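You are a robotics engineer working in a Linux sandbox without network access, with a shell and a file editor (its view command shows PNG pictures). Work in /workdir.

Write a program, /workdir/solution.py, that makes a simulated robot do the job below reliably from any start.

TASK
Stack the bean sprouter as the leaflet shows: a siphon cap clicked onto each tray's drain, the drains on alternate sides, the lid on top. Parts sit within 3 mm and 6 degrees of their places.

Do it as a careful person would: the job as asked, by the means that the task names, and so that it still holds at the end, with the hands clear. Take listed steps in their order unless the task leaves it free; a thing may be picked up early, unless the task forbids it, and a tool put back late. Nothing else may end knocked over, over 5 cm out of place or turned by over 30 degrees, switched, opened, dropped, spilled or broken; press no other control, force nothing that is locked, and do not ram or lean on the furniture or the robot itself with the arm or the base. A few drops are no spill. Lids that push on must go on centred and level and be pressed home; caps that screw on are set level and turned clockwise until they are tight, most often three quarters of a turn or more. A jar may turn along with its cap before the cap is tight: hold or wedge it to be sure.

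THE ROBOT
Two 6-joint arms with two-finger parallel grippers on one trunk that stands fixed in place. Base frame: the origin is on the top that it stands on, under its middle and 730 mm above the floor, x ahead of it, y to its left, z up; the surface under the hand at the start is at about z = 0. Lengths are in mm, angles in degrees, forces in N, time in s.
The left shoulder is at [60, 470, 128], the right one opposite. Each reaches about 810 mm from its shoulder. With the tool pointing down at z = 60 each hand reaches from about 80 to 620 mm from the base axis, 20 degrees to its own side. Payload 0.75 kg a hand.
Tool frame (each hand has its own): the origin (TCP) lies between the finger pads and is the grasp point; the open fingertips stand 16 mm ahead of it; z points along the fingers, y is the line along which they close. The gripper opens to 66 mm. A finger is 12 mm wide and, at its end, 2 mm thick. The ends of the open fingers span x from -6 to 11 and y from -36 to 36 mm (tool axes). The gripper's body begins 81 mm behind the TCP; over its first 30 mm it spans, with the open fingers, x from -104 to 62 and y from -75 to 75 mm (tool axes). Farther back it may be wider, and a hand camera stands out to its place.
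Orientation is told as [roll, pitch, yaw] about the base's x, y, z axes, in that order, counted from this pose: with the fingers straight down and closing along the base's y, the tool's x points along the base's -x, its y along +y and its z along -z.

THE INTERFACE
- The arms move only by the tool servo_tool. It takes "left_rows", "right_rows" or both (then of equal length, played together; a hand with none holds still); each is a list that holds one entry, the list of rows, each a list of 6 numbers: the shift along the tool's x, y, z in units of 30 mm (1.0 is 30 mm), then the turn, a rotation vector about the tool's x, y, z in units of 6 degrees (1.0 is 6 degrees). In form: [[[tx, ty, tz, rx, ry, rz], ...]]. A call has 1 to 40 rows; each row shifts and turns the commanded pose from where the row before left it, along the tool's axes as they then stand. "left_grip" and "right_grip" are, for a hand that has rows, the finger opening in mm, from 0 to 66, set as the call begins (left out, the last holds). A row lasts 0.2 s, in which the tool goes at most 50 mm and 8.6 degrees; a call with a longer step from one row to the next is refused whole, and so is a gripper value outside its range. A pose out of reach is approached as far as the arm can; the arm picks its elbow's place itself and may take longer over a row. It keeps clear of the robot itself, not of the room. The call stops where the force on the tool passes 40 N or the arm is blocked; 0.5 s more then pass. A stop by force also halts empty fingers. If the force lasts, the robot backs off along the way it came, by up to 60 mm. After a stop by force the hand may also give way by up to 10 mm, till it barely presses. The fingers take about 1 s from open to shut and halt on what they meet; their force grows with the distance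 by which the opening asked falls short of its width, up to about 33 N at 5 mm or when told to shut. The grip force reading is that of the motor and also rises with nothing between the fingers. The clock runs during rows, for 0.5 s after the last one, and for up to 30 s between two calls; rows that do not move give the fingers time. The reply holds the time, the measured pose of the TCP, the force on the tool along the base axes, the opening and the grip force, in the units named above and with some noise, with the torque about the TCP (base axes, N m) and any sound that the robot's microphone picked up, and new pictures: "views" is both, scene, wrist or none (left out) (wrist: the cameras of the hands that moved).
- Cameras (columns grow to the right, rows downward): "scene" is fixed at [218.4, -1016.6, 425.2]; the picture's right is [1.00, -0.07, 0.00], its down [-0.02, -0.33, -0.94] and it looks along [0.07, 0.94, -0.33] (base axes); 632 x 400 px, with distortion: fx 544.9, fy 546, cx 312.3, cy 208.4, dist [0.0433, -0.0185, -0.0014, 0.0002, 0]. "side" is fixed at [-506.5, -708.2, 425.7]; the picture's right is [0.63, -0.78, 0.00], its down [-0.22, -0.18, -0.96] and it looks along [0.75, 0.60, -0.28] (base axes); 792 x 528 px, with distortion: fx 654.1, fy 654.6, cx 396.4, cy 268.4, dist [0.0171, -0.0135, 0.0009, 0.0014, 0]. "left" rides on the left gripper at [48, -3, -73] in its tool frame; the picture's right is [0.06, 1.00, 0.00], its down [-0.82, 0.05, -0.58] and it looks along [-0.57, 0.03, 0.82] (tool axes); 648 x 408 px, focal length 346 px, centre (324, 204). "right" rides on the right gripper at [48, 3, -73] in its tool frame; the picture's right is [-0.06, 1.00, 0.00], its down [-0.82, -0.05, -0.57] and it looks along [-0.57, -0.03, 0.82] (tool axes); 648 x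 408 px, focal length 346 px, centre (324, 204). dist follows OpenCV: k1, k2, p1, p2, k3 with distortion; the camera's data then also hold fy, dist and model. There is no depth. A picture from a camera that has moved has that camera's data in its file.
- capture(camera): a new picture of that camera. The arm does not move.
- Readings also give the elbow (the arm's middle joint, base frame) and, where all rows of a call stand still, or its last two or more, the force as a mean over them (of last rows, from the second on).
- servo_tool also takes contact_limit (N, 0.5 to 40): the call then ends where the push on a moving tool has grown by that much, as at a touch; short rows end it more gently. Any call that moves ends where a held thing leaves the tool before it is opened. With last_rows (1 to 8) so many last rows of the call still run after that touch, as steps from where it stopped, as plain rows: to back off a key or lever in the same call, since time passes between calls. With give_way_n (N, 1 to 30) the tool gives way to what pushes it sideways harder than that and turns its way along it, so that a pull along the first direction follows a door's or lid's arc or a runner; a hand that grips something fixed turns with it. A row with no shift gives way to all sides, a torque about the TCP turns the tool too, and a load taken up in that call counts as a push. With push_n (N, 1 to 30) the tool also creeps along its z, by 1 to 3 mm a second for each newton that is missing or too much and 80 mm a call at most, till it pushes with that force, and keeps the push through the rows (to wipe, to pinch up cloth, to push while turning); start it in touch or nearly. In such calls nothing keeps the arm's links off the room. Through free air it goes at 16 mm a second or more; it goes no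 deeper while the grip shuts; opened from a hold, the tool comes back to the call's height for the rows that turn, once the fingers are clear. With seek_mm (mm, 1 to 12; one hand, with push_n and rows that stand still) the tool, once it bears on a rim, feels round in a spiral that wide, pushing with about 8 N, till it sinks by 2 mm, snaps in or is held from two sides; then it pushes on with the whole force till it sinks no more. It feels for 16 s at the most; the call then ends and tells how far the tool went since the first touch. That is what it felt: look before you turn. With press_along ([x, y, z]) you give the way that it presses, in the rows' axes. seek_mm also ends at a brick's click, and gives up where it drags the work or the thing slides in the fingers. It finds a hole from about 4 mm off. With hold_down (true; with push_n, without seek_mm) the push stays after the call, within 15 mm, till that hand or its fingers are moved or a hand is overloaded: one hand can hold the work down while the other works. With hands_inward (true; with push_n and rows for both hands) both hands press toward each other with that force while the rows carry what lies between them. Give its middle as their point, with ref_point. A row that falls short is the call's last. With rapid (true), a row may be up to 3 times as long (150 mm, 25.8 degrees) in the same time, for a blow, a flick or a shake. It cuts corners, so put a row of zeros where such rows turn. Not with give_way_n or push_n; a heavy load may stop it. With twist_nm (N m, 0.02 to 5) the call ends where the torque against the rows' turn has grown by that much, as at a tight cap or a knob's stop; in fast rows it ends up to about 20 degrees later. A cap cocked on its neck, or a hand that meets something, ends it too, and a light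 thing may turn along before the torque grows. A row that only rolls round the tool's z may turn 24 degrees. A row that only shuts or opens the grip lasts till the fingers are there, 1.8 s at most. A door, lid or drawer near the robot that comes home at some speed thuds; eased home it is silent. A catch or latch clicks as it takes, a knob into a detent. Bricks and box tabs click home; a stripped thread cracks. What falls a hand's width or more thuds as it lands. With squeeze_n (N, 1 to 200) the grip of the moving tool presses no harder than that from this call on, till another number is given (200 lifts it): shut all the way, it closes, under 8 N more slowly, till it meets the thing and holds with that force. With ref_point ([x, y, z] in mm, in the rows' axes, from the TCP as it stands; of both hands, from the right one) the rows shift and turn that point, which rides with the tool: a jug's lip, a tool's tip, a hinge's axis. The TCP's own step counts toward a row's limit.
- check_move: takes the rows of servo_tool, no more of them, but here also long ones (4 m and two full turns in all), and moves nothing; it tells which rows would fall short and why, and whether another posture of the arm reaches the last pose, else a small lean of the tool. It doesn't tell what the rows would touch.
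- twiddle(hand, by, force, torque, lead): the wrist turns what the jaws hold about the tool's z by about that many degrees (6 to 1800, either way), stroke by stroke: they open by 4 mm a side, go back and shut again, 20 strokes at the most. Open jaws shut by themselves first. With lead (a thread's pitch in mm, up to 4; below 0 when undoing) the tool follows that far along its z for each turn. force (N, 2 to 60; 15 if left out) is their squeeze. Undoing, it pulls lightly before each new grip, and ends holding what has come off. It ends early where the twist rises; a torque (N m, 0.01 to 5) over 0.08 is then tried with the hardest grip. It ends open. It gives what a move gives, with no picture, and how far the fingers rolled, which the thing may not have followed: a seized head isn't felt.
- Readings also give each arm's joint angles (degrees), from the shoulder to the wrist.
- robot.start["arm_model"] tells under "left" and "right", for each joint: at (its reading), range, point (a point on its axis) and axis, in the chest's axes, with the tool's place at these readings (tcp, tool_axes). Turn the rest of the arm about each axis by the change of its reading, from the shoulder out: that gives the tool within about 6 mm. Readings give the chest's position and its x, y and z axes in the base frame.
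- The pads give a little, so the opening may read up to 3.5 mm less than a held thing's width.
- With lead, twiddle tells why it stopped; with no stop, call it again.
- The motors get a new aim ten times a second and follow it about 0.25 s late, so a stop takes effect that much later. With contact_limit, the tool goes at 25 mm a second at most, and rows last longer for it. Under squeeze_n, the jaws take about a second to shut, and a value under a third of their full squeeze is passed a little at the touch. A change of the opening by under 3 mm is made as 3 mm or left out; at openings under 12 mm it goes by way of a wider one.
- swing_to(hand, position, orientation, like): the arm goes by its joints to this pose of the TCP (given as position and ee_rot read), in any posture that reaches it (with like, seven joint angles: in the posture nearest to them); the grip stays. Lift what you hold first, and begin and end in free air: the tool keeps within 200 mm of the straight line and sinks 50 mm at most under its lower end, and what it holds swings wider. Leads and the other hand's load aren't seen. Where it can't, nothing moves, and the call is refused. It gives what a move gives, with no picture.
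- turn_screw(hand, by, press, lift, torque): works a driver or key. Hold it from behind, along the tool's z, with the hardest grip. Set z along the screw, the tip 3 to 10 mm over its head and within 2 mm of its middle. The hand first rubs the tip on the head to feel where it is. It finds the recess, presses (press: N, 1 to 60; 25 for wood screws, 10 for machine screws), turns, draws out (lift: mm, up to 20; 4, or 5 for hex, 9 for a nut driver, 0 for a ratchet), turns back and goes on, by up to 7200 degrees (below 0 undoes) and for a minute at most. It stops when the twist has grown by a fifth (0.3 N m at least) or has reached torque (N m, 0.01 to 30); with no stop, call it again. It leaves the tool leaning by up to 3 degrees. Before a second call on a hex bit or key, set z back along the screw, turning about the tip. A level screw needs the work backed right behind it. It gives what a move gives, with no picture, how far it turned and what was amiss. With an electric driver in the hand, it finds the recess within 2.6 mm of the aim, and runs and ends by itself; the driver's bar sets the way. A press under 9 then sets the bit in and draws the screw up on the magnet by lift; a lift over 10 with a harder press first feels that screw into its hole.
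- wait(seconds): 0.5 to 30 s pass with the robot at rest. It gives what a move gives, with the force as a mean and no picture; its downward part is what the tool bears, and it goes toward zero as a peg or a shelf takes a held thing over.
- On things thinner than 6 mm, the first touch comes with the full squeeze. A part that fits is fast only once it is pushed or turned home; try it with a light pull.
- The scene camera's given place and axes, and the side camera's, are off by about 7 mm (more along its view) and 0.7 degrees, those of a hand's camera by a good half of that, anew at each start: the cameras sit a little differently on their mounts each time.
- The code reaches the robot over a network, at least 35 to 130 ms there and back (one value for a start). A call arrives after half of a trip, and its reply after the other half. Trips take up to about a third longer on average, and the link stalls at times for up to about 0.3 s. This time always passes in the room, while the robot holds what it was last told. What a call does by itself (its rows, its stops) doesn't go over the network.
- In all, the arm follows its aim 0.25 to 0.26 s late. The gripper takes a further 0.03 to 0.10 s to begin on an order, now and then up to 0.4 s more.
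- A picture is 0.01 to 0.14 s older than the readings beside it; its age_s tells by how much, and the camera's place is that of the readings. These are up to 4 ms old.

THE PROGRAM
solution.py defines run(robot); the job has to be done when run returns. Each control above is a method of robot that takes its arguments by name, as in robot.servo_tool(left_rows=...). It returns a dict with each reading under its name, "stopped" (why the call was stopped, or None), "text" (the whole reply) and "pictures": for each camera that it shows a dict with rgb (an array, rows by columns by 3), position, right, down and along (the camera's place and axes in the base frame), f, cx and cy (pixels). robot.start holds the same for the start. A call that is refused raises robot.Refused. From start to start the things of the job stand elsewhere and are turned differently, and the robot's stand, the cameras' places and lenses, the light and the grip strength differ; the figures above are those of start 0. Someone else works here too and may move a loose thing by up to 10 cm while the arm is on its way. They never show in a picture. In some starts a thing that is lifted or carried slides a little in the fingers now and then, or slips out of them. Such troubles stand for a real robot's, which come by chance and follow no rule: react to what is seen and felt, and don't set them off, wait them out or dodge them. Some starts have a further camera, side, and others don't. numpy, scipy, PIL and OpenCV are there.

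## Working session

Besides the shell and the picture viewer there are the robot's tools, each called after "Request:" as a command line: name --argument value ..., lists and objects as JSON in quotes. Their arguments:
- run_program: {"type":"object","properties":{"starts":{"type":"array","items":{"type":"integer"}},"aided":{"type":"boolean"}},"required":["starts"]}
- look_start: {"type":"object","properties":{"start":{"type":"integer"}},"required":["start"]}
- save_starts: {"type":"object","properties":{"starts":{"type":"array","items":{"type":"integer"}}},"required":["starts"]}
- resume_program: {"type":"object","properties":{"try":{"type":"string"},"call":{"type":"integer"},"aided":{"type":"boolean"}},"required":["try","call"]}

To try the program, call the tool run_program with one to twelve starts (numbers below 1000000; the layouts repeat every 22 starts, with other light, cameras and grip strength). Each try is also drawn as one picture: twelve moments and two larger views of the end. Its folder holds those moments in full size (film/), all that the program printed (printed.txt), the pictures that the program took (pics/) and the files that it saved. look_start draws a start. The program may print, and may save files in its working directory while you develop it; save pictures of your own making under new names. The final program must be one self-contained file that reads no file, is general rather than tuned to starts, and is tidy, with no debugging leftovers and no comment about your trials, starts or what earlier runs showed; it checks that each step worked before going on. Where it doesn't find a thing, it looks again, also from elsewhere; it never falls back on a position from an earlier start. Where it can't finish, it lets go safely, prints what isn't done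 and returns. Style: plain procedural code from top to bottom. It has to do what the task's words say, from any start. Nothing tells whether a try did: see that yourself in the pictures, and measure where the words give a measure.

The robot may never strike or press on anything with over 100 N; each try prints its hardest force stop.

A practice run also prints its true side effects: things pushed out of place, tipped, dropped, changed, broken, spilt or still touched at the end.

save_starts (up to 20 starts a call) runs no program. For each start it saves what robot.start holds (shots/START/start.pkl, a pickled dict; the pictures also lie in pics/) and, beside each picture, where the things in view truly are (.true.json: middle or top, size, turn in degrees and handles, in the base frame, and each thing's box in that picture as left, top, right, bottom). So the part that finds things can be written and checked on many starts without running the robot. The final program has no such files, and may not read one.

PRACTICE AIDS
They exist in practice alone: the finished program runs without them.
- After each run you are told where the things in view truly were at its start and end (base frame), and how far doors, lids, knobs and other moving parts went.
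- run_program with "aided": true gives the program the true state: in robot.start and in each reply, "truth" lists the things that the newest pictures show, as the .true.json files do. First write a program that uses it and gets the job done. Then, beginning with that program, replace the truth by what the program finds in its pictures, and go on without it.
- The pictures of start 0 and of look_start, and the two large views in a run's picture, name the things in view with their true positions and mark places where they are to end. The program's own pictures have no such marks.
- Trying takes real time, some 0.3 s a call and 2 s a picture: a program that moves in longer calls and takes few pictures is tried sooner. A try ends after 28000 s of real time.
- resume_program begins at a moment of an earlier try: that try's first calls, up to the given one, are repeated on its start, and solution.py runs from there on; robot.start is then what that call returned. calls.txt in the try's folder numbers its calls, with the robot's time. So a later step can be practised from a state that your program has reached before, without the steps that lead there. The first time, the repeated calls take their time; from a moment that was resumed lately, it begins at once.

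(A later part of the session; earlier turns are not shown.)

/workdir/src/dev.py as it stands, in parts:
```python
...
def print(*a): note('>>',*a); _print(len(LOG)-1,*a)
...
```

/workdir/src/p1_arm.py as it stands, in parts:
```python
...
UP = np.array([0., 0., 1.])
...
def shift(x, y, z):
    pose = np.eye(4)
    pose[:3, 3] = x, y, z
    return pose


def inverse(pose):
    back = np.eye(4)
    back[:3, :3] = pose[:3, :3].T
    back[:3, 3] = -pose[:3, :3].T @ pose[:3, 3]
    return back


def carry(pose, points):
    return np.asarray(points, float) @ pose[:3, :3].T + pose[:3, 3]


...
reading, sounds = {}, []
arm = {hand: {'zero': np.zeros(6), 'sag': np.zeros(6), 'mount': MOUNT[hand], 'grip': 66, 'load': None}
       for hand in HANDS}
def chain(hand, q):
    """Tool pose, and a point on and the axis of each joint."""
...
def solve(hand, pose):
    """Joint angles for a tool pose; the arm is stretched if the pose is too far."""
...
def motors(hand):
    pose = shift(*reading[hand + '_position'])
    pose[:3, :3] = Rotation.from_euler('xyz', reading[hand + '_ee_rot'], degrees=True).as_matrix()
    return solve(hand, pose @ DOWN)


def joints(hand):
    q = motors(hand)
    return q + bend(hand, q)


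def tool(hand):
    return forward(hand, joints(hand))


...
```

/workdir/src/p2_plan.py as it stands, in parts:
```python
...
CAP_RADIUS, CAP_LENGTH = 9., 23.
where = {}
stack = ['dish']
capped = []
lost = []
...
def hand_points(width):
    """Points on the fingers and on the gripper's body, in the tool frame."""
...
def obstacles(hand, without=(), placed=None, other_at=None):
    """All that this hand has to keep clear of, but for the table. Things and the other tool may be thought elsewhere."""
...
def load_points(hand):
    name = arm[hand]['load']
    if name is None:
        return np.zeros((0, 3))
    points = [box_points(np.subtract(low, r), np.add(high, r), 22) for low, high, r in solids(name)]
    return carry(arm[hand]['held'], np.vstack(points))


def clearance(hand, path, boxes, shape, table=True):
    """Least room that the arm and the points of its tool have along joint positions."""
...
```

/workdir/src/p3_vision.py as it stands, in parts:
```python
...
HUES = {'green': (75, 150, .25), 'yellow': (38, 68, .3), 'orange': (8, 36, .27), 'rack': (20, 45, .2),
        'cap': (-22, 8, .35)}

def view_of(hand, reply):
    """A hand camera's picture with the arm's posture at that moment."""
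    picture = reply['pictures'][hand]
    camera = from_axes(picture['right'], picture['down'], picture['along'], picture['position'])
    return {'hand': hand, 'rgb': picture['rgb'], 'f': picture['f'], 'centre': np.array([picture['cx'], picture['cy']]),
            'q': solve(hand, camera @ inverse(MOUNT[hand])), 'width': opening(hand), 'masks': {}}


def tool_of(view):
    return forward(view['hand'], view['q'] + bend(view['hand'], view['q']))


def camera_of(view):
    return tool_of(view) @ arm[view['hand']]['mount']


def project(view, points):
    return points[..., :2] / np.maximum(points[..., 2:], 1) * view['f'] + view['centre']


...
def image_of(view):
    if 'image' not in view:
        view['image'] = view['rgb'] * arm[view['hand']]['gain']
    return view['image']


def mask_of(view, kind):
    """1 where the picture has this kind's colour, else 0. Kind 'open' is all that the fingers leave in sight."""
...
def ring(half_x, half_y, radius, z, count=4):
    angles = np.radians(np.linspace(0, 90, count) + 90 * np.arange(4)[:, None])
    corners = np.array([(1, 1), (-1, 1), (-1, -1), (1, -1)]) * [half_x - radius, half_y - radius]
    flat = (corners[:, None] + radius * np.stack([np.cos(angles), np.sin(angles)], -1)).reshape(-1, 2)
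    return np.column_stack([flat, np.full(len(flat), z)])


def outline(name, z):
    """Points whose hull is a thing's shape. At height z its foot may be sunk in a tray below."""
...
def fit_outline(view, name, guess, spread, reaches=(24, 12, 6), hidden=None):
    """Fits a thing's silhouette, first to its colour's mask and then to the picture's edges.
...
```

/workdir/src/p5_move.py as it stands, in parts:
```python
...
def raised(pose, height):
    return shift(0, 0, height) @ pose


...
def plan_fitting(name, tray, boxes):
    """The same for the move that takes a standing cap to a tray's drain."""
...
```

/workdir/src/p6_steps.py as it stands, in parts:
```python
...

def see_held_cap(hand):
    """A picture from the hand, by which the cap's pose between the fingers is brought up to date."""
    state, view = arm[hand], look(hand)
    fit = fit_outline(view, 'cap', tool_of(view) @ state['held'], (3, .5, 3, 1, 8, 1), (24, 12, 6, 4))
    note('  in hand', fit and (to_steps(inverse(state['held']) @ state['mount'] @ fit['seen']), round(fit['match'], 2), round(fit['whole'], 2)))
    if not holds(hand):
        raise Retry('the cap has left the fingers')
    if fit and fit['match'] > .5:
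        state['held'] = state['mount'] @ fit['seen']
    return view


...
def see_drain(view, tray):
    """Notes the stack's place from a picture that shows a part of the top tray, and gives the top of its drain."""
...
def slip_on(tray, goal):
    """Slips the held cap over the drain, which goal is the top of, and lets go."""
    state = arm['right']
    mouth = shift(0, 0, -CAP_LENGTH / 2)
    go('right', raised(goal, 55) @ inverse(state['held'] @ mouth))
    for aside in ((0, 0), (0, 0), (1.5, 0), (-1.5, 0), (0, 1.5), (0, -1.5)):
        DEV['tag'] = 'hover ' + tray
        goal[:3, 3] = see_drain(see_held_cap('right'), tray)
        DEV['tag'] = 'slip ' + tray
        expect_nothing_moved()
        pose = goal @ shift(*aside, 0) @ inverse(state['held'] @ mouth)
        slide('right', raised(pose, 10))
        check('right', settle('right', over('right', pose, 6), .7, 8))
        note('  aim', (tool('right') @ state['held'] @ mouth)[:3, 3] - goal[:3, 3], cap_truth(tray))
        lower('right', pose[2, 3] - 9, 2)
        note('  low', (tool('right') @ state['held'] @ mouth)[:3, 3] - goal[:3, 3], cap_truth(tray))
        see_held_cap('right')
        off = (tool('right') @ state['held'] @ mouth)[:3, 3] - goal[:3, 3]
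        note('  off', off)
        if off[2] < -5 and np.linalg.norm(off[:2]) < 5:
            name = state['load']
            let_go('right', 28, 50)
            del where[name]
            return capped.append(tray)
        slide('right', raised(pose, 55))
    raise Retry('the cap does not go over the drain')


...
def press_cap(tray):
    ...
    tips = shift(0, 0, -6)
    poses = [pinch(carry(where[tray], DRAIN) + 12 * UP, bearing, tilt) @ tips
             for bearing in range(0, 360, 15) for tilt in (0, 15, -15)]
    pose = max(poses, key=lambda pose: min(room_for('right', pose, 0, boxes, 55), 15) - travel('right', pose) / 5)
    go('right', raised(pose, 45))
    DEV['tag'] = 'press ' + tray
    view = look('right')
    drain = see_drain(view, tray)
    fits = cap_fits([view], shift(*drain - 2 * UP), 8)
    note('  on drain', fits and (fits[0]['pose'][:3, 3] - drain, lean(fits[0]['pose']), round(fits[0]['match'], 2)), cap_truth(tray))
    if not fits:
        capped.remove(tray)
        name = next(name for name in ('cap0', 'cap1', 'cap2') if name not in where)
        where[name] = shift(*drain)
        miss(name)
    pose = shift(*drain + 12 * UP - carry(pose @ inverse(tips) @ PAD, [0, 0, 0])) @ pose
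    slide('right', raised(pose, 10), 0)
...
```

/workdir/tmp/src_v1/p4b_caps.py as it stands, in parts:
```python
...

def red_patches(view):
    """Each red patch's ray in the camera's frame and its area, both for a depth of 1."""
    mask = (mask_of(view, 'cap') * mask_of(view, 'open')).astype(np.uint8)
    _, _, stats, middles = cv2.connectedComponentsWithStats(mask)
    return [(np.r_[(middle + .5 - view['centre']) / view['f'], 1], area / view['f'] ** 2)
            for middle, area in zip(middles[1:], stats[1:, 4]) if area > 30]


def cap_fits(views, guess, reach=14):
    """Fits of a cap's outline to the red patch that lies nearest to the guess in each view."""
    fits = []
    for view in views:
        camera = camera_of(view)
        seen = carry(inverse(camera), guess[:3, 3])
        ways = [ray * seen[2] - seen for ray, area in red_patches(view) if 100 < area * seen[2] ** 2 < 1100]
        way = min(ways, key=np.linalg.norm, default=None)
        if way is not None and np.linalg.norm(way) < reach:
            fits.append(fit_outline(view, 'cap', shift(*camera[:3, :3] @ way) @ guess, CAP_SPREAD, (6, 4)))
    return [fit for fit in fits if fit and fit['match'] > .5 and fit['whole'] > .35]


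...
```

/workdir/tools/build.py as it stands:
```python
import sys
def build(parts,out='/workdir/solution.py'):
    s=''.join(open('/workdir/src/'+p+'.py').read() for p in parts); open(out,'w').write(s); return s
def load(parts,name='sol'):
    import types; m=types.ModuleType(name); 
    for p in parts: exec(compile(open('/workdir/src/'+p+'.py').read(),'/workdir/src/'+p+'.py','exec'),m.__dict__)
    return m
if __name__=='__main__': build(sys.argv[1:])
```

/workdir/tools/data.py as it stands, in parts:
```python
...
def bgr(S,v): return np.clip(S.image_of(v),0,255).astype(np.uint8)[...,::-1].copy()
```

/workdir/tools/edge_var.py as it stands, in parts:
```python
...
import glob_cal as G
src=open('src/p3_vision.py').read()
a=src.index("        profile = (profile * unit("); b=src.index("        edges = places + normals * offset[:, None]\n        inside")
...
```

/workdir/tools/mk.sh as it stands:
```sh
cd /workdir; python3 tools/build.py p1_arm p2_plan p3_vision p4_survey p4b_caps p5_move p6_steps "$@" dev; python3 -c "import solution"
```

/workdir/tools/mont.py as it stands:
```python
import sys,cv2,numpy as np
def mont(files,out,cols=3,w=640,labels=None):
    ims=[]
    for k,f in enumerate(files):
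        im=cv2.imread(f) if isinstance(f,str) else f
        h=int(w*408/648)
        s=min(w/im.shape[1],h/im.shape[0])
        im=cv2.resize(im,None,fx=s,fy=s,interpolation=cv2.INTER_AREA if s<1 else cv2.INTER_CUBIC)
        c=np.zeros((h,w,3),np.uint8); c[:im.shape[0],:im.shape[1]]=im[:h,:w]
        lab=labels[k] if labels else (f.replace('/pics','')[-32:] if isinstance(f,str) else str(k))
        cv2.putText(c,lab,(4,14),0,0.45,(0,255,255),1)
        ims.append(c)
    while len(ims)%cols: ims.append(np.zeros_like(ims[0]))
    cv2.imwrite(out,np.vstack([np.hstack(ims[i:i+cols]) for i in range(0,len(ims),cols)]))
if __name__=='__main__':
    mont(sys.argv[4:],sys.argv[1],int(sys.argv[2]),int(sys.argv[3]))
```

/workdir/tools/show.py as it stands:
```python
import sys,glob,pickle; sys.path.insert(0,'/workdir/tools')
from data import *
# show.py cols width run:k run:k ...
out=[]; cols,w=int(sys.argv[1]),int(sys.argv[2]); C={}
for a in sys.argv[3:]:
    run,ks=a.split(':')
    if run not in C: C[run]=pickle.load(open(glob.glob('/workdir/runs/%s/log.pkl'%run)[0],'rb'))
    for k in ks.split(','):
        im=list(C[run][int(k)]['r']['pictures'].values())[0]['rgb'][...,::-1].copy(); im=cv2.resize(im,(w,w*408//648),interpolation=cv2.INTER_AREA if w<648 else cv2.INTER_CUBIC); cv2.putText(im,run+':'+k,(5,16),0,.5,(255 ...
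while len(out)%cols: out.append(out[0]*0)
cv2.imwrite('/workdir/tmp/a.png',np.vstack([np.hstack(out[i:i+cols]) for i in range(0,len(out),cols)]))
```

View /workdir/tmp/a.png

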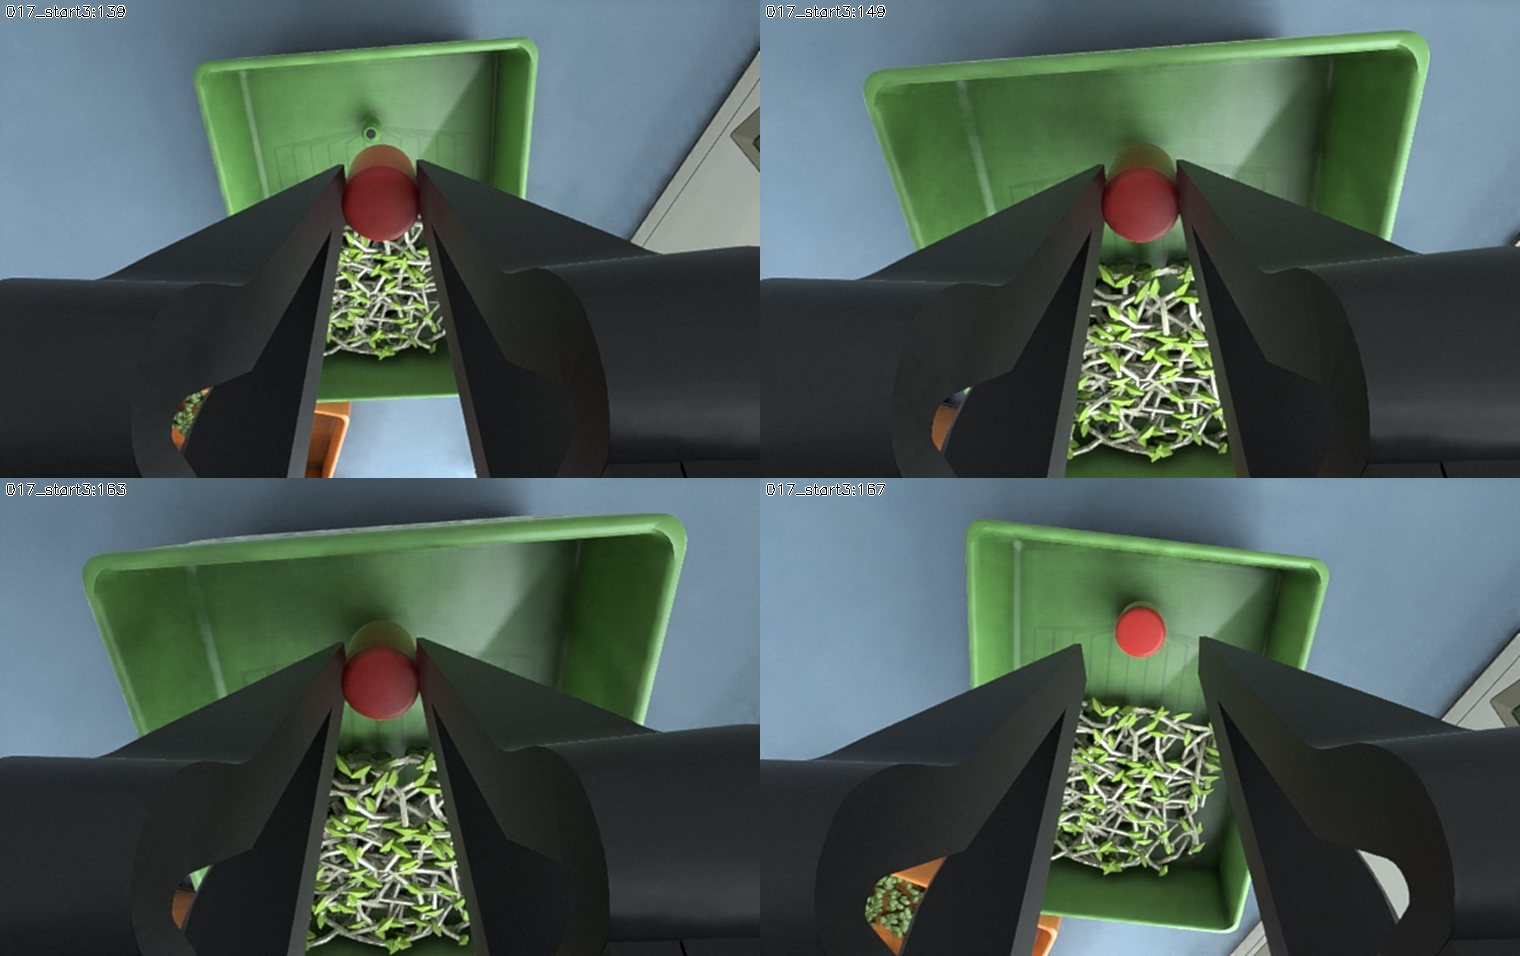

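```bash
cd /workdir && cat >> tools/data.py <<'E'
ALL=['p1_arm','p2_plan','p3_vision','p4_survey','p4b_caps','p5_move','p6_steps']
def openlog(run): return pickle.load(open(glob.glob('/workdir/runs/%s/log.pkl'%run)[0],'rb'))
def fresh():
    S=load(ALL); S.note=lambda *a:None; S.DEV={}; return S
def at(S,L,k):
    """restore state at call k; gives the view if it is a capture"""
    e=L[k]; S.where.clear(); S.where.update(e['where']); S.stack[:],S.capped[:],S.lost[:]=e['state']
    for h in S.HANDS: S.arm[h].update(e['arm'][h])
    j=k
    while L[j]['name']=='capture': j-=1
    S.reading.update(L[j]['r'])
    if e['name']=='capture': return S.view_of(e['args']['camera'],e['r'])
E
cat > tmp/t.py <<'E'
import sys; sys.path.insert(0,'tools')
from data import *
S=fresh(); L=openlog('017_start3'); out=[]
for k in (139,151):
    v=at(S,L,k); f=S.fit_outline(v,'green',S.where['green'],(8,8,2,.5,.5,3),(40,20,10,6))
    im=cv2.resize(bgr(S,v),None,fx=6,fy=6,interpolation=cv2.INTER_CUBIC)
    for r,z in ((4,25),(2.5,25),(4,8)):
        for p in S.project(v,S.carry(f['seen'],S.ring(r,r,r,z,5)+[45,0,0])): cv2.circle(im,tuple(int(a) for a in p*6),1,(255,0,255),-1)
    h=S.inverse(S.camera_of(v))@S.tool_of(v)@S.arm['right']['held']
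    for p in S.project(v,S.carry(h,S.outline('cap',0))): cv2.circle(im,tuple(int(a) for a in p*6),1,(255,255,255),-1)
    out.append(im[80*6:215*6,270*6:380*6])
cv2.imwrite('tmp/a.png',np.hstack(out))
E
python3 tmp/t.py
```

```text
(no output)
```

View /workdir/tmp/a.png

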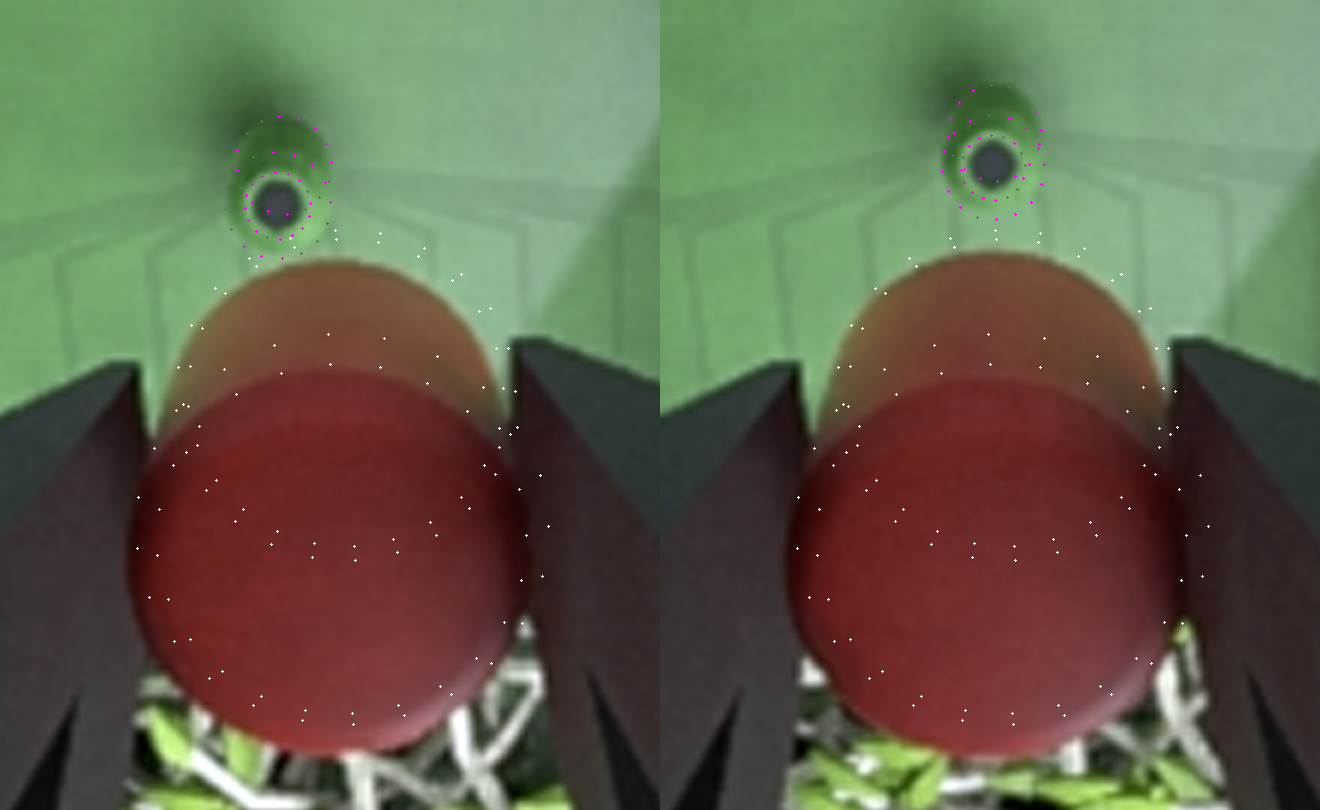

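```bash
cd /workdir && python3 - <<'E'
s=open('src/p3_vision.py').read()
s=s.replace("""        'cap': (-22, 8, .35)}""","""        'cap': (-22, 8, .35), 'cap over green': (-22, 62, .22), 'cap over yellow': (-22, 26, .35),
        'cap over orange': (-22, 10, .35)}""")
open('src/p3_vision.py','w').write(s)
s=open('src/p4b_caps.py').read()
s=s.replace("def red_patches(view):","def red_patches(view, kind='cap'):").replace("mask = (mask_of(view, 'cap') *","mask = (mask_of(view, kind) *")
s=s.replace("def cap_fits(views, guess, reach=14):","def cap_fits(views, guess, reach=14, kind='cap'):").replace("in red_patches(view) if 100","in red_patches(view, kind) if 100").replace("fit_outline(view, 'cap', shift","fit_outline(view, kind, shift")
open('src/p4b_caps.py','w').write(s)
s=open('src/p6_steps.py').read()
s=s.replace("def see_held_cap(hand):","def see_held_cap(hand, kind='cap'):").replace("fit = fit_outline(view, 'cap', tool_of(view)","fit = fit_outline(view, kind, tool_of(view)")
s=s.replace("see_drain(see_held_cap('right'), tray)","see_drain(see_held_cap('right', 'cap over ' + tray), tray)").replace("        see_held_cap('right')\n","        see_held_cap('right', 'cap over ' + tray)\n")
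s=s.replace("cap_fits([view], shift(*drain - 2 * UP), 8)","cap_fits([view], shift(*drain - 2 * UP), 8, 'cap over ' + tray)")
s=s.replace("""    mouth = shift(0, 0, -CAP_LENGTH / 2)
""","""    mouth = shift(0, 0, -CAP_LENGTH / 2)
    DEV['tag'] = 'lifted'
    see_held_cap('right')
""")
open('src/p6_steps.py','w').write(s)
E
sh tools/mk.sh
```

```text
(no output)
```

Request:
run_program --starts '[3,4,7,11]' --aided true

```text
start 3: the program ran to its end; ended at 568 s after 299 calls; force stops 0; side effects: sp siphon1 is still touched; picture: runs/019_start3/film.png
truly, at the start (base frame, mm): sprouter drip dish middle [296.0, 5.0, 23.0], turned -71.0 degrees; green sprouting tray middle [296.0, 185.0, 23.0], turned -5.0 degrees; yellow sprouting tray middle [294.0, 372.0, 23.0], turned -156.0 degrees; orange sprouting tray middle [239.0, -182.0, 23.0], turned 1.0 degrees; vented sprouter lid middle [364.0, -416.0, 15.0], turned 157.0 degrees; siphon cap middle [186.0, -297.0, 9.0], turned -163.0 degrees; siphon cap middle [382.0, -168.0, 9.0], turned -153.0 degrees; siphon cap middle [190.0, -375.0, 9.0], turned 62.0 degrees; peg rack middle [278.0, -278.0, 9.0], turned -90.0 degrees; leaflet middle [543.0, -4.0, 133.0], turned -94.0 degrees
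truly, at the end (base frame, mm): sprouter drip dish middle [296.0, 5.0, 23.0], turned -71.0 degrees; green sprouting tray middle [297.0, 5.0, 62.0], turned 109.0 degrees; yellow sprouting tray middle [294.0, 372.0, 23.0], turned -156.0 degrees; orange sprouting tray middle [239.0, -182.0, 23.0], turned 1.0 degrees; vented sprouter lid middle [364.0, -416.0, 15.0], turned 157.0 degrees; siphon cap middle [186.0, -297.0, 9.0], turned -163.0 degrees; siphon cap middle [388.0, -248.0, 35.0], turned -74.0 degrees; siphon cap middle [190.0, -375.0, 9.0], turned 62.0 degrees; peg rack middle [278.0, -278.0, 9.0], turned -90.0 degrees; leaflet middle [543.0, -4.0, 133.0], turned -94.0 degrees
137 Trying again: the right hand has no free way.
162 Trying again: the right hand has no free way.
186 Trying again: the right hand has no free way.
208 Trying again: the right hand has no free way.
229 Trying again: the right hand has no free way.
252 Trying again: the right hand has no free way.
276 Trying again: the right hand has no free way.
299 Trying again: the right hand has no free way.
299 Giving up: it went wrong 8 times. Not done: click a cap into the green tray; stack the yellow tray; click a cap into the yellow tray; stack the orange tray; click a cap into the orange tray; put the lid on; clear the hands.

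start 4: the program ran to its end; ended at 1199 s after 497 calls; force stops 0; side effects: none; picture: runs/019_start4/film.png
truly, at the start (base frame, mm): sprouter drip dish middle [250.0, 29.0, 23.0], turned -26.0 degrees; green sprouting tray middle [194.0, 204.0, 23.0], turned 7.0 degrees; yellow sprouting tray middle [267.0, 413.0, 23.0], turned 31.0 degrees; orange sprouting tray middle [231.0, -148.0, 23.0], turned 88.0 degrees; vented sprouter lid middle [382.0, -409.0, 15.0], turned 125.0 degrees; siphon cap middle [332.0, -126.0, 9.0], turned 145.0 degrees; siphon cap middle [148.0, -150.0, 9.0], turned -126.0 degrees; siphon cap middle [135.0, -87.0, 9.0], turned 15.0 degrees; leaflet middle [533.0, 106.0, 133.0], turned -79.0 degrees; peg rack middle [278.0, -278.0, 9.0], turned -90.0 degrees
truly, at the end (base frame, mm): sprouter drip dish middle [249.0, 29.0, 23.0], turned -26.0 degrees; green sprouting tray middle [249.0, 29.0, 62.0], turned -26.0 degrees; yellow sprouting tray middle [250.0, 30.0, 102.0], turned 154.0 degrees; orange sprouting tray middle [231.0, -148.0, 23.0], turned 88.0 degrees; vented sprouter lid middle [382.0, -409.0, 15.0], turned 125.0 degrees; siphon cap middle [209.0, 50.0, 100.0], turned -78.0 degrees; siphon cap middle [148.0, -150.0, 9.0], turned -126.0 degrees; siphon cap middle [290.0, 9.0, 60.0], turned 173.0 degrees; peg rack middle [278.0, -278.0, 9.0], turned -90.0 degrees; leaflet middle [533.0, 106.0, 133.0], turned -79.0 degrees
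52 Trying again: green is not where it was.
373 Trying again: the cap has not clicked.
399 Trying again: orange is not where it was.
413 Trying again: orange is not where it was.
427 Trying again: orange is not where it was.
441 Trying again: orange is not where it was.
455 Trying again: orange is not where it was.
469 Trying again: orange is not where it was.
483 Trying again: orange is not where it was.
497 Trying again: orange is not where it was.
497 Giving up: it went wrong 8 times. Not done: stack the orange tray; click a cap into the orange tray; put the lid on; clear the hands.

start 7: the program ran to its end; ended at 598 s after 285 calls; force stops 0; side effects: none; picture: runs/019_start7/film.png
truly, at the start (base frame, mm): sprouter drip dish middle [293.0, -3.0, 23.0], turned -92.0 degrees; green sprouting tray middle [225.0, 171.0, 23.0], turned 0.0 degrees; yellow sprouting tray middle [240.0, 325.0, 23.0], turned -180.0 degrees; orange sprouting tray middle [281.0, -165.0, 23.0], turned 1.0 degrees; vented sprouter lid middle [429.0, -440.0, 15.0], turned -173.0 degrees; siphon cap middle [141.0, -92.0, 9.0], turned 49.0 degrees; siphon cap middle [164.0, -7.0, 9.0], turned -59.0 degrees; siphon cap middle [366.0, -309.0, 9.0], turned 171.0 degrees; peg rack middle [278.0, -278.0, 9.0], turned -90.0 degrees; leaflet middle [506.0, 38.0, 133.0], turned -81.0 degrees
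truly, at the end (base frame, mm): sprouter drip dish middle [293.0, -3.0, 23.0], turned -92.0 degrees; green sprouting tray middle [293.0, -4.0, 62.0], turned 88.0 degrees; yellow sprouting tray middle [240.0, 325.0, 23.0], turned -180.0 degrees; orange sprouting tray middle [281.0, -165.0, 23.0], turned 1.0 degrees; vented sprouter lid middle [429.0, -440.0, 15.0], turned -173.0 degrees; siphon cap middle [295.0, 41.0, 61.0], turned 102.0 degrees; siphon cap middle [164.0, -7.0, 9.0], turned -59.0 degrees; siphon cap middle [366.0, -309.0, 9.0], turned 171.0 degrees; leaflet middle [506.0, 38.0, 133.0], turned -81.0 degrees; peg rack middle [278.0, -278.0, 9.0], turned -90.0 degrees
137 Trying again: the right hand has no free way.
160 Trying again: the right hand has no free way.
183 Trying again: the right hand has no free way.
206 Trying again: the right hand has no free way.
229 Trying again: the right hand has no free way.
252 Trying again: the right hand has no free way.
285 Trying again: the right hand has no free way.
285 Trying again: the right hand has no free way.
285 Giving up: it went wrong 8 times. Not done: click a cap into the green tray; stack the yellow tray; click a cap into the yellow tray; stack the orange tray; click a cap into the orange tray; put the lid on; clear the hands.

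start 11: the program ran to its end; ended at 1030 s after 525 calls; force stops 0; side effects: none; picture: runs/019_start11/film.png
truly, at the start (base frame, mm): sprouter drip dish middle [194.0, 38.0, 23.0], turned 70.0 degrees; green sprouting tray middle [280.0, 318.0, 23.0], turned -108.0 degrees; yellow sprouting tray middle [464.0, 321.0, 23.0], turned 115.0 degrees; orange sprouting tray middle [314.0, -144.0, 23.0], turned 1.0 degrees; vented sprouter lid middle [362.0, -424.0, 15.0], turned -61.0 degrees; siphon cap middle [162.0, -163.0, 9.0], turned -114.0 degrees; siphon cap middle [334.0, -44.0, 9.0], turned -72.0 degrees; siphon cap middle [275.0, -269.0, 9.0], turned 37.0 degrees; peg rack middle [177.0, -288.0, 9.0], turned -56.0 degrees; leaflet middle [541.0, -55.0, 133.0], turned -100.0 degrees
truly, at the end (base frame, mm): sprouter drip dish middle [194.0, 37.0, 23.0], turned 70.0 degrees; green sprouting tray middle [195.0, 36.0, 62.0], turned -110.0 degrees; yellow sprouting tray middle [196.0, 37.0, 102.0], turned 70.0 degrees; orange sprouting tray middle [197.0, 37.0, 142.0], turned -110.0 degrees; vented sprouter lid middle [362.0, -424.0, 15.0], turned -61.0 degrees; siphon cap middle [180.0, -6.0, 60.0], turned -147.0 degrees; siphon cap middle [211.0, 79.0, 100.0], turned 41.0 degrees; siphon cap middle [182.0, -5.0, 141.0], turned 101.0 degrees; red plug middle [245.0, -670.0, 8.0], turned -90.0 degrees; peg rack middle [177.0, -288.0, 9.0], turned -56.0 degrees; red plug middle [245.0, -750.0, 8.0], turned -90.0 degrees; red lead middle [124.0, -710.0, 3.0]
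52 Trying again: green is not where it was.
428 Trying again: cap0 is not where it was.
525 Giving up: no loose cap is to be seen. Not done: click a cap into the orange tray; put the lid on; clear the hands.
```

```bash
cd /workdir && sed -i 's/^def note(\*a): .*/def note(*a): NOTES.append(" ".join(" ".join(str(x) for x in (len(LOG)-1,)+a).replace("array(","").replace("(","").replace(")","").replace(",","").split()))/' src/dev.py; f(){ sed -e 's/array(//g; s/[(),]//g; s/  */ /g' $1 | cut -c1-150; }; f runs/019_start3/notes.txt | sed -n 20,25p; echo; f runs/019_start4/notes.txt | awk '$1<415' | grep -v -e 'above cap' -e 'grip cap' -e watch; echo; f runs/019_start11/notes.txt | awk '$1>395'
```

```text
129 above cap [-0.1 -0. 0.6] axis 1 'vote 1.34' 0.98
135 grip cap0 17.1 [0.7 0.6 1.3]
137 in hand [ 1.1 0.6 -0.1 -0. 1. -0. ] 0.99 0.45
137 >> Trying again: the right hand has no free way.
149 inspect cap0 [ 397.6 -229.2 12.1] [ -0.9 -0.7 -0.2 0.2 1.4 -15.7] vote 0.85 0.99
152 above cap [-0.2 -0.3 0.5] axis 0 'vote 1.27' 0.99

0 == find the parts
48 == stack the green tray
50 look green [ 1.1 -0.3 0.7 -0.1 -0.2 -0.2] 0.96 0.75 2.340514659881592
52 above None
52 >> Trying again: green is not where it was.
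61 found green [278.5 240.2 1.4] 4.382948874620684 0.9451529114610752 2.0220726380082428
63 look green [-2.1 0.1 0.5 1. -0.4 0. ] 0.74 0.57 2.381485939025879
65 above [-0.1 -0.1 -0.2 -0.6 0. -0.2] 0.98 0.22
71 grip green 2.3 [ 0.2 0.1 -0. ]
74 ref [-0.6 -0.4 -1.1 -0.1 -0.6 -0. ] 0.93 0.82
95 after [-1. -2.4 1.4 -0. -1. 0.3] 0.93 gap 2.7
95 == click a cap into the green tray
101 inspect cap2 [135.4 -85.4 8.4] [-1.2 0.9 -2. 0.9 -1.9 -0. ] vote 1.62 1.0
115 in hand [-0.2 -1. 0.5 -0.1 -0.7 -0. ] 0.9 0.4
136 in hand [ 0.9 -2.2 -1.3 1.1 1.9 0.1] 0.73 0.41
155 in hand [ 0.4 1. -0.4 -0.1 1.6 0. ] 0.86 0.4
157 in hand [-0.2 -0. 0.1 0.2 -0.9 0.1] 0.87 0.42
157 tray [ 0. -0.9 0.3 0. -0.2 -0. ] 0.85 0.12
165 aim [-0. 0.1 5.8] T[-0.4 0.7 6.5] t1
167 low [-0.2 0.4 -3. ] T[-0.4 0.7 -2.5] t1
168 in hand [ 0.2 0.1 -0.1 -0.5 1. 0. ] 0.95 0.45
168 off [-0.3 0.4 -3. ]
170 in hand [-0. 0.1 -0. -0.5 -0.4 0.1] 0.81 0.39
170 tray [-0. -0.3 0.4 -0. -0.3 -0.1] 0.86 0.13
179 aim [-1.3 -0.3 4.3] T[-1.4 0.7 4.5] t1
181 low [-0.5 -0.7 -3.6] T[-0.4 -0.3 -2.5] t1
182 in hand [ 0.3 -0.1 -0.3 0.3 0.8 0. ] 0.99 0.47
182 off [-0.4 -0.8 -3.9]
184 in hand [-0.1 0.1 0.1 -0.2 -0.2 0.1] 0.86 0.41
184 tray [-0.1 -0. 0.5 0. -0.3 -0.1] 0.86 0.13
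193 aim [ 1.5 -1. 4.8] T[ 0.6 -0.3 5.5] t2
195 low [ 0.8 -1.3 -8.1] T[ 0.6 -0.3 -6.5] t0
196 in hand [ 0.1 -0.1 1. 0.7 1.6 0. ] 0.99 0.45
196 off [ 0.6 -1.1 -7.1]
200 tray [ 0.3 0.1 0.1 -0. -0.2 -0.1] 0.91 0.14
200 on drain [ 0.4 -0.7 -2.4] 7.078668731957411 0.74 T[ 0.6 0.7 -14.5] t0
208 !! snap
208 pressed 15 [ 0.6 0.6 -5. ] {'' 'snap'} [5.7 11.9 19.7] None T[ 0.6 0.7 -15.5] t3
210 == stack the yellow tray
214 look yellow [-0.6 -0. 0.4 0.1 -0.2 -0.1] 0.99 0.78 2.5891005992889404
216 above [ 0.6 -0.1 0. 0.1 0. -0.1] 0.98 0.19
222 grip yellow 2.3 [-0.8 -0.5 0.8]
225 ref [-0.2 0.8 0.3 0.3 -0.5 0. ] 1.0 0.86
242 after [-0.7 0.8 -0.6 0.1 -0.1 -0. ] 0.96 gap -0.4
242 == click a cap into the yellow tray
247 inspect cap0 [ 333.3 -125.9 7.8] [-1.7 0.5 -1.4 0. -1. -0. ] vote 1.88 1.0
262 in hand [ 0.2 1.7 -0.2 -0.1 -1.4 0.2] 0.78 0.43
279 in hand [ 0.2 0. 0.4 -0.2 -2. -0. ] 0.84 0.43
298 in hand [ 0.3 0.1 0. -0.1 -0.4 0. ] 0.93 0.48
300 in hand [ 0.2 0.1 0. -0.5 0.8 -0. ] 0.59 0.3
300 tray [-0.8 0.8 0. 0.1 0.3 -0. ] 0.96 0.34
309 aim [0.4 0.1 6.5] T[-0.6 0.3 6.5] t1
311 low [ 1. 1.4 -1.9] T[ 0.4 1.3 -1.5] t1
312 in hand None
312 off [ 1. 1.4 -1.9]
314 in hand [ 0.1 -0.1 -0.1 0.2 0.6 0. ] 0.7 0.35
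314 tray [-0.3 -0.1 -0.3 0. 0.3 -0. ] 0.98 0.33
323 aim [0.8 1.6 8. ] T[0.4 1.3 7.5] t1
325 low [ 1.1 1.7 -1.7] T[ 0.4 1.3 -1.5] t1
326 in hand None
326 off [ 1.1 1.7 -1.7]
328 in hand [ 0.1 -0. -0.1 0.2 0.3 0. ] 0.73 0.37
328 tray [-0.1 -0.4 -0. 0. 0.2 -0. ] 0.99 0.32
337 aim [1.8 0.2 7.1] T[1.4 0.3 7.5] t2
339 low [ 0.7 0.2 -2.8] T[ 0.4 0.3 -2.5] t1
340 in hand None
340 off [ 0.7 0.2 -2.8]
342 in hand [ 0.2 0. -0.4 -0.2 0.7 0. ] 0.71 0.36
342 tray [-0.1 0.7 -0.2 0.1 0.2 0.1] 1.0 0.32
349 aim [-1.2 1.2 5.8] T[-1.6 0.3 6.5] t2
351 low [ -0.2 -0. -11.5] T[ -0.6 0.3 -10.5] t3
352 in hand [ 1.6 -0.1 -1.4 0.1 -6.7 -0. ] 0.27 0.13
352 off [ -0.2 -0. -11.5]
356 tray [ 0.3 -0.3 0.1 -0. 0.4 0. ] 0.89 0.36
356 on drain [ 0.3 0. -3.1] 6.2765063005536845 0.66 T[ -0.6 0.3 -14.5] t0
371 pressed 30 [ 1. 3.9 -4.6] {''} [2.6 11.3 28.0] None T[ -0.6 0.3 -15.5] t6
373 >> Trying again: the cap has not clicked.
377 tray [ 0.7 -2.3 0.1 -0. 0. -0.3] 0.98 0.08
377 on drain [-0.3 0.4 -4.4] 1.7045373020498236 0.74 T[ -0.6 0.3 -14.5] t0
390 !! snap
390 pressed 27 [ 1.6 3.8 -3.7] {'' 'snap'} [4.4 6.1 25.8] None T[ 0.4 0.3 -15.5] t5
392 == stack the orange tray
396 look orange [ 1. -0.6 1. -0.4 0.4 -0.1] 0.99 0.71 2.0033035278320312
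399 above [-29.9 1.3 -1.1 1.2 0.3 0.4] 0.73 0.27
399 >> Trying again: orange is not where it was.
408 found orange [ 231. -146.9 -0.3] 88.08949785009679 0.51919554959918 1.3492170067938731
410 look orange [ 0.2 -1.2 0.9 -0.3 0.4 -0.4] 1.0 0.71 1.7417535781860352
413 above [-30. 1.6 -1.2 1.3 0.2 0.2] 0.72 0.26
413 >> Trying again: orange is not where it was.

396 aim [0.4 1.6 5.4] T[1.4 3.3 4.5] t1
398 low [ 1.4 5.2 -0. ] T[ 2.4 5.3 -0.5] t5
399 in hand [-0.7 -0. 0.5 0.3 5.7 -0. ] 0.65 0.34
399 off [0.7 3.5 0.5]
401 in hand [ 0. 0.1 -0.1 -0.4 0.7 -0. ] 0.88 0.46
401 tray [-0.1 0.3 0.3 0.2 -0.2 -0.1] 0.98 0.35
407 aim [-0. -1.3 6.2] T[1.4 1.3 5.5] t2
409 low [ 0.4 1.2 -1.2] T[ 1.4 2.3 -1.5] t4
410 in hand [-0.7 0. 0.4 0.6 3.2 -0.1] 0.62 0.32
410 off [-0.2 0. -0.8]
412 in hand [-0. 0. -0.1 0.2 4.7 0. ] 0.9 0.47
412 tray [-0.4 0.1 0.5 0.1 -0.2 0.1] 0.97 0.35
421 aim [-1.7 0.1 5.5] T[-0.6 1.3 4.5] t2
423 low [-0.8 -0.4 -9.9] T[ 0.4 0.3 -10.5] t0
424 in hand [ 0.4 0.1 -0.3 -0. -0.4 0. ] 0.31 0.16
424 off [-0.8 -0.4 -9.9]
428 tray [-1.1 -0.2 0.8 0.4 -0.1 0. ] 1.0 0.38
428 on drain [] T[ 0.4 0.3 -14.5] t0
428 >> Trying again: cap0 is not where it was.
525 >> Giving up: no loose cap is to be seen. Not done: click a cap into the orange tray; put the lid on; clear the hands.
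```

```bash
cd /workdir && cat > tmp/t.py <<'E'
import sys; sys.path.insert(0,'tools')
from data import *
np.set_printoptions(precision=0)
for run,k in (('019_start3',137),('019_start7',137),('019_start7',284)):
    S=fresh(); L=openlog(run); at(S,L,k); print(run,k,L[k]['tag'],S.arm['right']['load'],S.tool('right')[:3,3],S.joints('right'))
    B=S.obstacles('right'); sh=np.vstack([S.hand_points(17),S.load_points('right')])
    print([round(S.clearance('right',[S.solve('right',S.raised(S.tool('right'),z))],B,sh)) for z in range(0,200,15)])
    if S.arm['right']['load']:
        p=S.plan_fitting(S.arm['right']['load'],'green',B); g=p[3]@S.inverse(S.arm['right']['held']@S.shift(0,0,-11.5))
        print(g[:3,3],S.solve('right',g),[round(S.clearance('right',[S.solve('right',S.raised(g,z))],B,sh)) for z in range(-15,200,15)])
E
python3 tmp/t.py; tail -8 runs/019_start7/notes.txt | cut -c1-150; python3 tools/show.py 3 500 019_start4:399,300,312 019_start11:401,424,428
```

```text
019_start3 137 lifted cap0 [ 400. -229.   50.] [ 35.  19.  99.   0.  62. -25.]
[21, 36, 47, 54, 62, 69, 78, 86, 94, 99, 99, 99, 99, 99]
[287.  47.  90.] [ 66.  48.  41.  -0.  91. 136.] [0, 14, 17, 18, 27, -58, -63, -63, -63, -63, -63, -63, -63, -63, -63]
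019_start7 137 lifted cap0 [159. -82.  50.] [ 76.  17. 103.   0.  61.  75.]
[20, 35, 48, 52, 59, 69, 77, 83, 92, 93, 93, 93, 93, 93]
[297.  41.  91.] [ 65.  48.  41.   0.  91. 157.] [0, 15, 17, 18, 27, -58, -63, -63, -63, -63, -63, -63, -63, -63, -63]
019_start7 284 slip green None [298.  41.  82.] [ 65.  50.  39.  -1.  92. 157.]
[-1, 3, 16, 30, -63, -63, -63, -63, -63, -63, -63, -63, -63, -63]
276   tray (array([-0.8, -0.4,  0.9,  0. ,  0. ,  0.5]), 0.65, 0.41)
280   aim [0.5 0.4 6.2] T[-0.6  1.   6.5] t1
282   low [ 0.4 -0.2 -8.6] T[-0.6  0.  -8.5] t1
283   in hand (array([-0.2, -0. ,  0.4, -0.3,  0.4,  0. ]), 0.73, 0.35)
283   off [ 0.3  0.1 -8.2]
285 >> Trying again: the right hand has no free way.
285 >> Trying again: the right hand has no free way.
285 >> Giving up: it went wrong 8 times. Not done: click a cap into the green tray; stack the yellow tray; click a cap into the yellow tray; stack the
```

View /workdir/tmp/a.png

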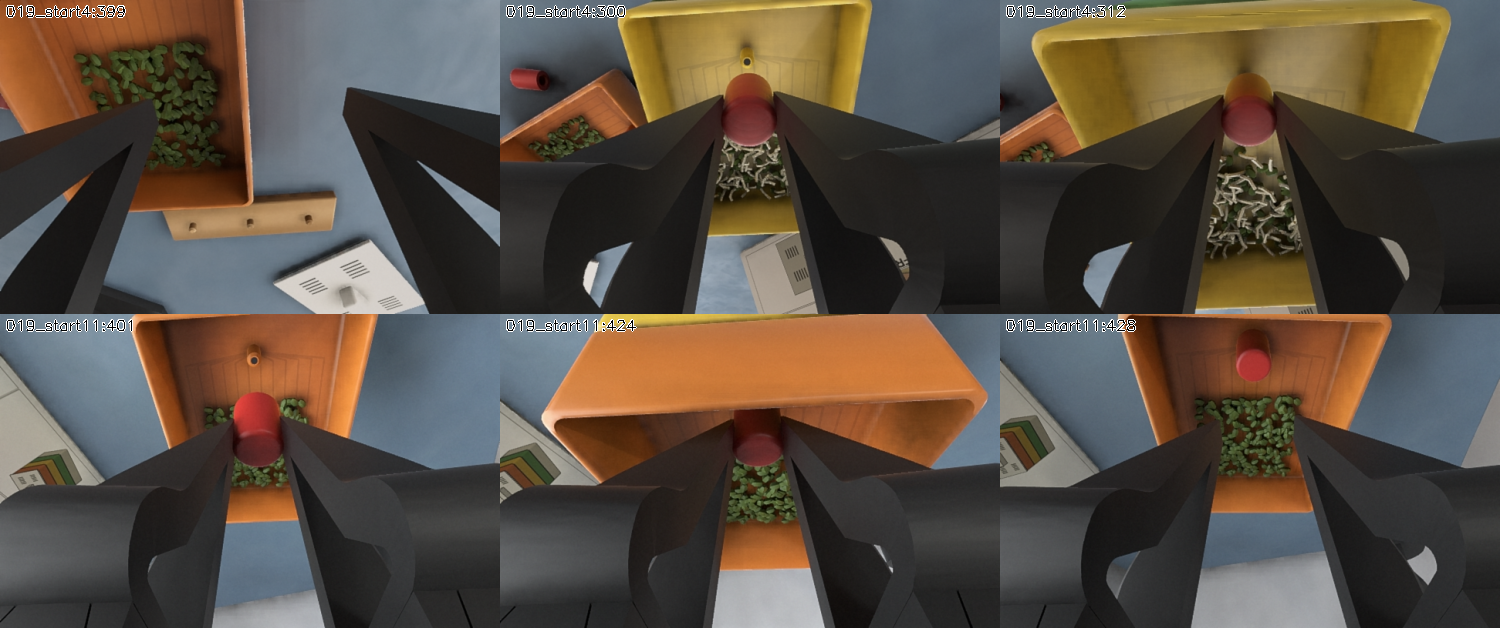

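```bash
cd /workdir && cat > tmp/t.py <<'E'
import sys; sys.path.insert(0,'tools')
from data import *
np.set_printoptions(precision=1)
S=fresh(); L=openlog('019_start4')
for ks in ((165,166,167),(179,180,181),(193,194,195),(337,338,339),(349,350,351),range(359,372)):
    for k in ks:
        e=L[k]; at(S,L,k); q=S.motors('right'); d=S.solve('right',e['cmd']['right'])-q
        pose,pts,ax=S.chain('right',q); J=np.cross(ax,S.carry(pose,[3,0,16])-pts)/1000; tau=d*[.75,4.6,3.96,.17,.65,.18]
        print(k,np.array(e['r']['right_position']),(d*100).round(),e['r']['right_contact_force'])
    print()
def hs(S,v,box):
    sm=cv2.GaussianBlur(S.image_of(v),(0,0),.8); h=cv2.cvtColor(sm/255,cv2.COLOR_RGB2HSV)[box[1]:box[3],box[0]:box[2]].reshape(-1,3); h[:,0]=(h[:,0]+180)%360-180
    return np.percentile(h*[1,100,100],[3,50,97],axis=0).T.round().astype(int).tolist()
v=at(S,L,399); print('rack',hs(S,v,(240,280,420,300)),'orange wall',hs(S,v,(210,235,310,260)),'floor',hs(S,v,(120,5,280,40)))
v=at(S,L,312); print('yellow cap side',hs(S,v,(312,103,335,120)),'floor',hs(S,v,(250,60,400,90)))
v=at(S,L,300); print('yellow cap side',hs(S,v,(312,102,335,115)),'floor',hs(S,v,(240,40,300,90)))
L=openlog('019_start11'); v=at(S,L,428); print('cap top',hs(S,v,(320,55,338,78)),'side',hs(S,v,(320,26,338,40)),'floor',hs(S,v,(270,10,305,90)),hs(S,v,(352,10,400,90)),hs(S,v,(310,5,345,18)))
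E
python3 tmp/t.py
```

```text
165 [288.6  12.3  97.1] [  11. -210.   -6.   34.  -46.   -0.] [2.0, 4.8, -5.2]
166 [288.6  13.2  88.7] [ 10.  74. -22.  25.  12. -12.] [6.8, 13.9, 13.7]
167 [288.6  12.9  88.3] [ 12. 122.   7.  25. -27. -10.] [-7.3, -17.0, 5.8]

179 [286.8  11.4  95.9] [ -13. -198.   30.    5.  -36.   16.] [10.6, 22.0, 1.3]
180 [286.8  10.1  89.7] [-11. 107. -12.  16. -12. -16.] [-2.9, -4.0, 7.5]
181 [287.7  11.2  88. ] [ -3. 162.  -6.   6.  24.  -7.] [-3.0, -5.6, 11.1]

193 [289.2  10.8  96.8] [  1.  44. -55.  18.  13.   7.] [2.7, 5.6, 5.4]
194 [288.9  10.9  88.9] [  2.  88. -72.   7.  46.  15.] [1.3, 4.1, 7.1]
195 [288.7  11.   83.8] [ -4.  92. -62.  18.  46.   6.] [0.4, 1.4, 5.8]

337 [210.5  49.6 137.9] [ -21.   43. -114.   48.   57.  -21.] [-6.7, -22.5, -6.0]
338 [209.9  49.7 128.2] [ -17.   81. -115.   19.   53.  -11.] [-7.1, -22.5, -3.0]
339 [209.7  50.  127.9] [ -16.  145. -111.    9.   56.  -11.] [-7.0, -21.5, 1.0]

349 [207.   50.2 136.9] [ -24.   68. -162.   48.   88.  -27.] [-6.8, -23.1, -5.8]
350 [208.5  50.1 127.4] [  -5.   89. -151.   40.   85.   -2.] [-1.4, 0.4, 4.6]
351 [208.4  49.9 119.5] [  -2.   38. -108.   30.   40.    8.] [-2.3, -6.0, 1.4]

359 [210.2  49.4 138.5] [  17.   85. -176.   53.   84.   23.] [-2.8, -14.1, -1.5]
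360 [210.   50.4 136.8] [  20.   44. -101.   49.   47.   22.] [-6.7, -24.5, -6.5]
361 [209.9  50.9 130. ] [ 20.  48. -82.  41.  40.  31.] [-3.1, -10.2, 0.6]
362 [210.1  51.7 128.2] [ 20.  42. -48.  41.  32.  31.] [1.8, 4.5, 6.1]
363 [210.   52.7 127.2] [ 16.  43. -12.  40.  25.  27.] [2.7, 11.6, 12.8]
364 [210.1  52.9 126.8] [17. 56. 14. 39.  6. 28.] [5.1, 18.4, 16.4]
365 [210.3  53.1 126.3] [19. 91. -2. 38. 27. 30.] [5.1, 16.6, 16.6]
366 [210.2  53.1 126.3] [ 18. 124.  -4.  37.  26.  29.] [5.8, 16.4, 20.2]
367 [210.2  53.1 126.3] [ 19. 145.  14.  36.   6.  29.] [5.3, 15.5, 20.4]
368 [210.2  53.1 126.3] [ 19. 157.  50.  36. -31.  29.] [3.9, 12.9, 22.8]
369 [210.2  53.1 126.3] [ 19. 191.  46.  34. -31.  30.] [2.9, 11.2, 23.9]
370 [210.2  53.2 126.3] [ 19. 212.  65.  34. -52.  30.] [3.2, 10.4, 26.0]
371 [210.3  53.5 126.3] [ 20. 258.  39.  32. -21.  31.] [2.6, 11.3, 28.0]

rack [[31, 34, 35], [33, 36, 51], [38, 65, 70]] orange wall [[23, 25, 26], [80, 82, 88], [22, 35, 41]] floor [[20, 24, 25], [63, 66, 68], [39, 55, 62]]
yellow cap side [[24, 29, 33], [78, 81, 83], [34, 35, 38]] floor [[42, 46, 47], [29, 47, 64], [33, 51, 58]]
yellow cap side [[12, 15, 20], [68, 70, 71], [46, 48, 52]] floor [[46, 46, 47], [44, 50, 57], [57, 64, 69]]
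cap top [[0, 0, 1], [67, 68, 69], [63, 65, 66]] side [[10, 14, 17], [81, 86, 89], [23, 25, 30]] floor [[17, 20, 22], [58, 62, 67], [34, 42, 51]] [[16, 20, 23], [59, 64, 66], [31, 47, 59]] [[21, 23, 24], [58, 72, 75], [27, 33, 62]]
```

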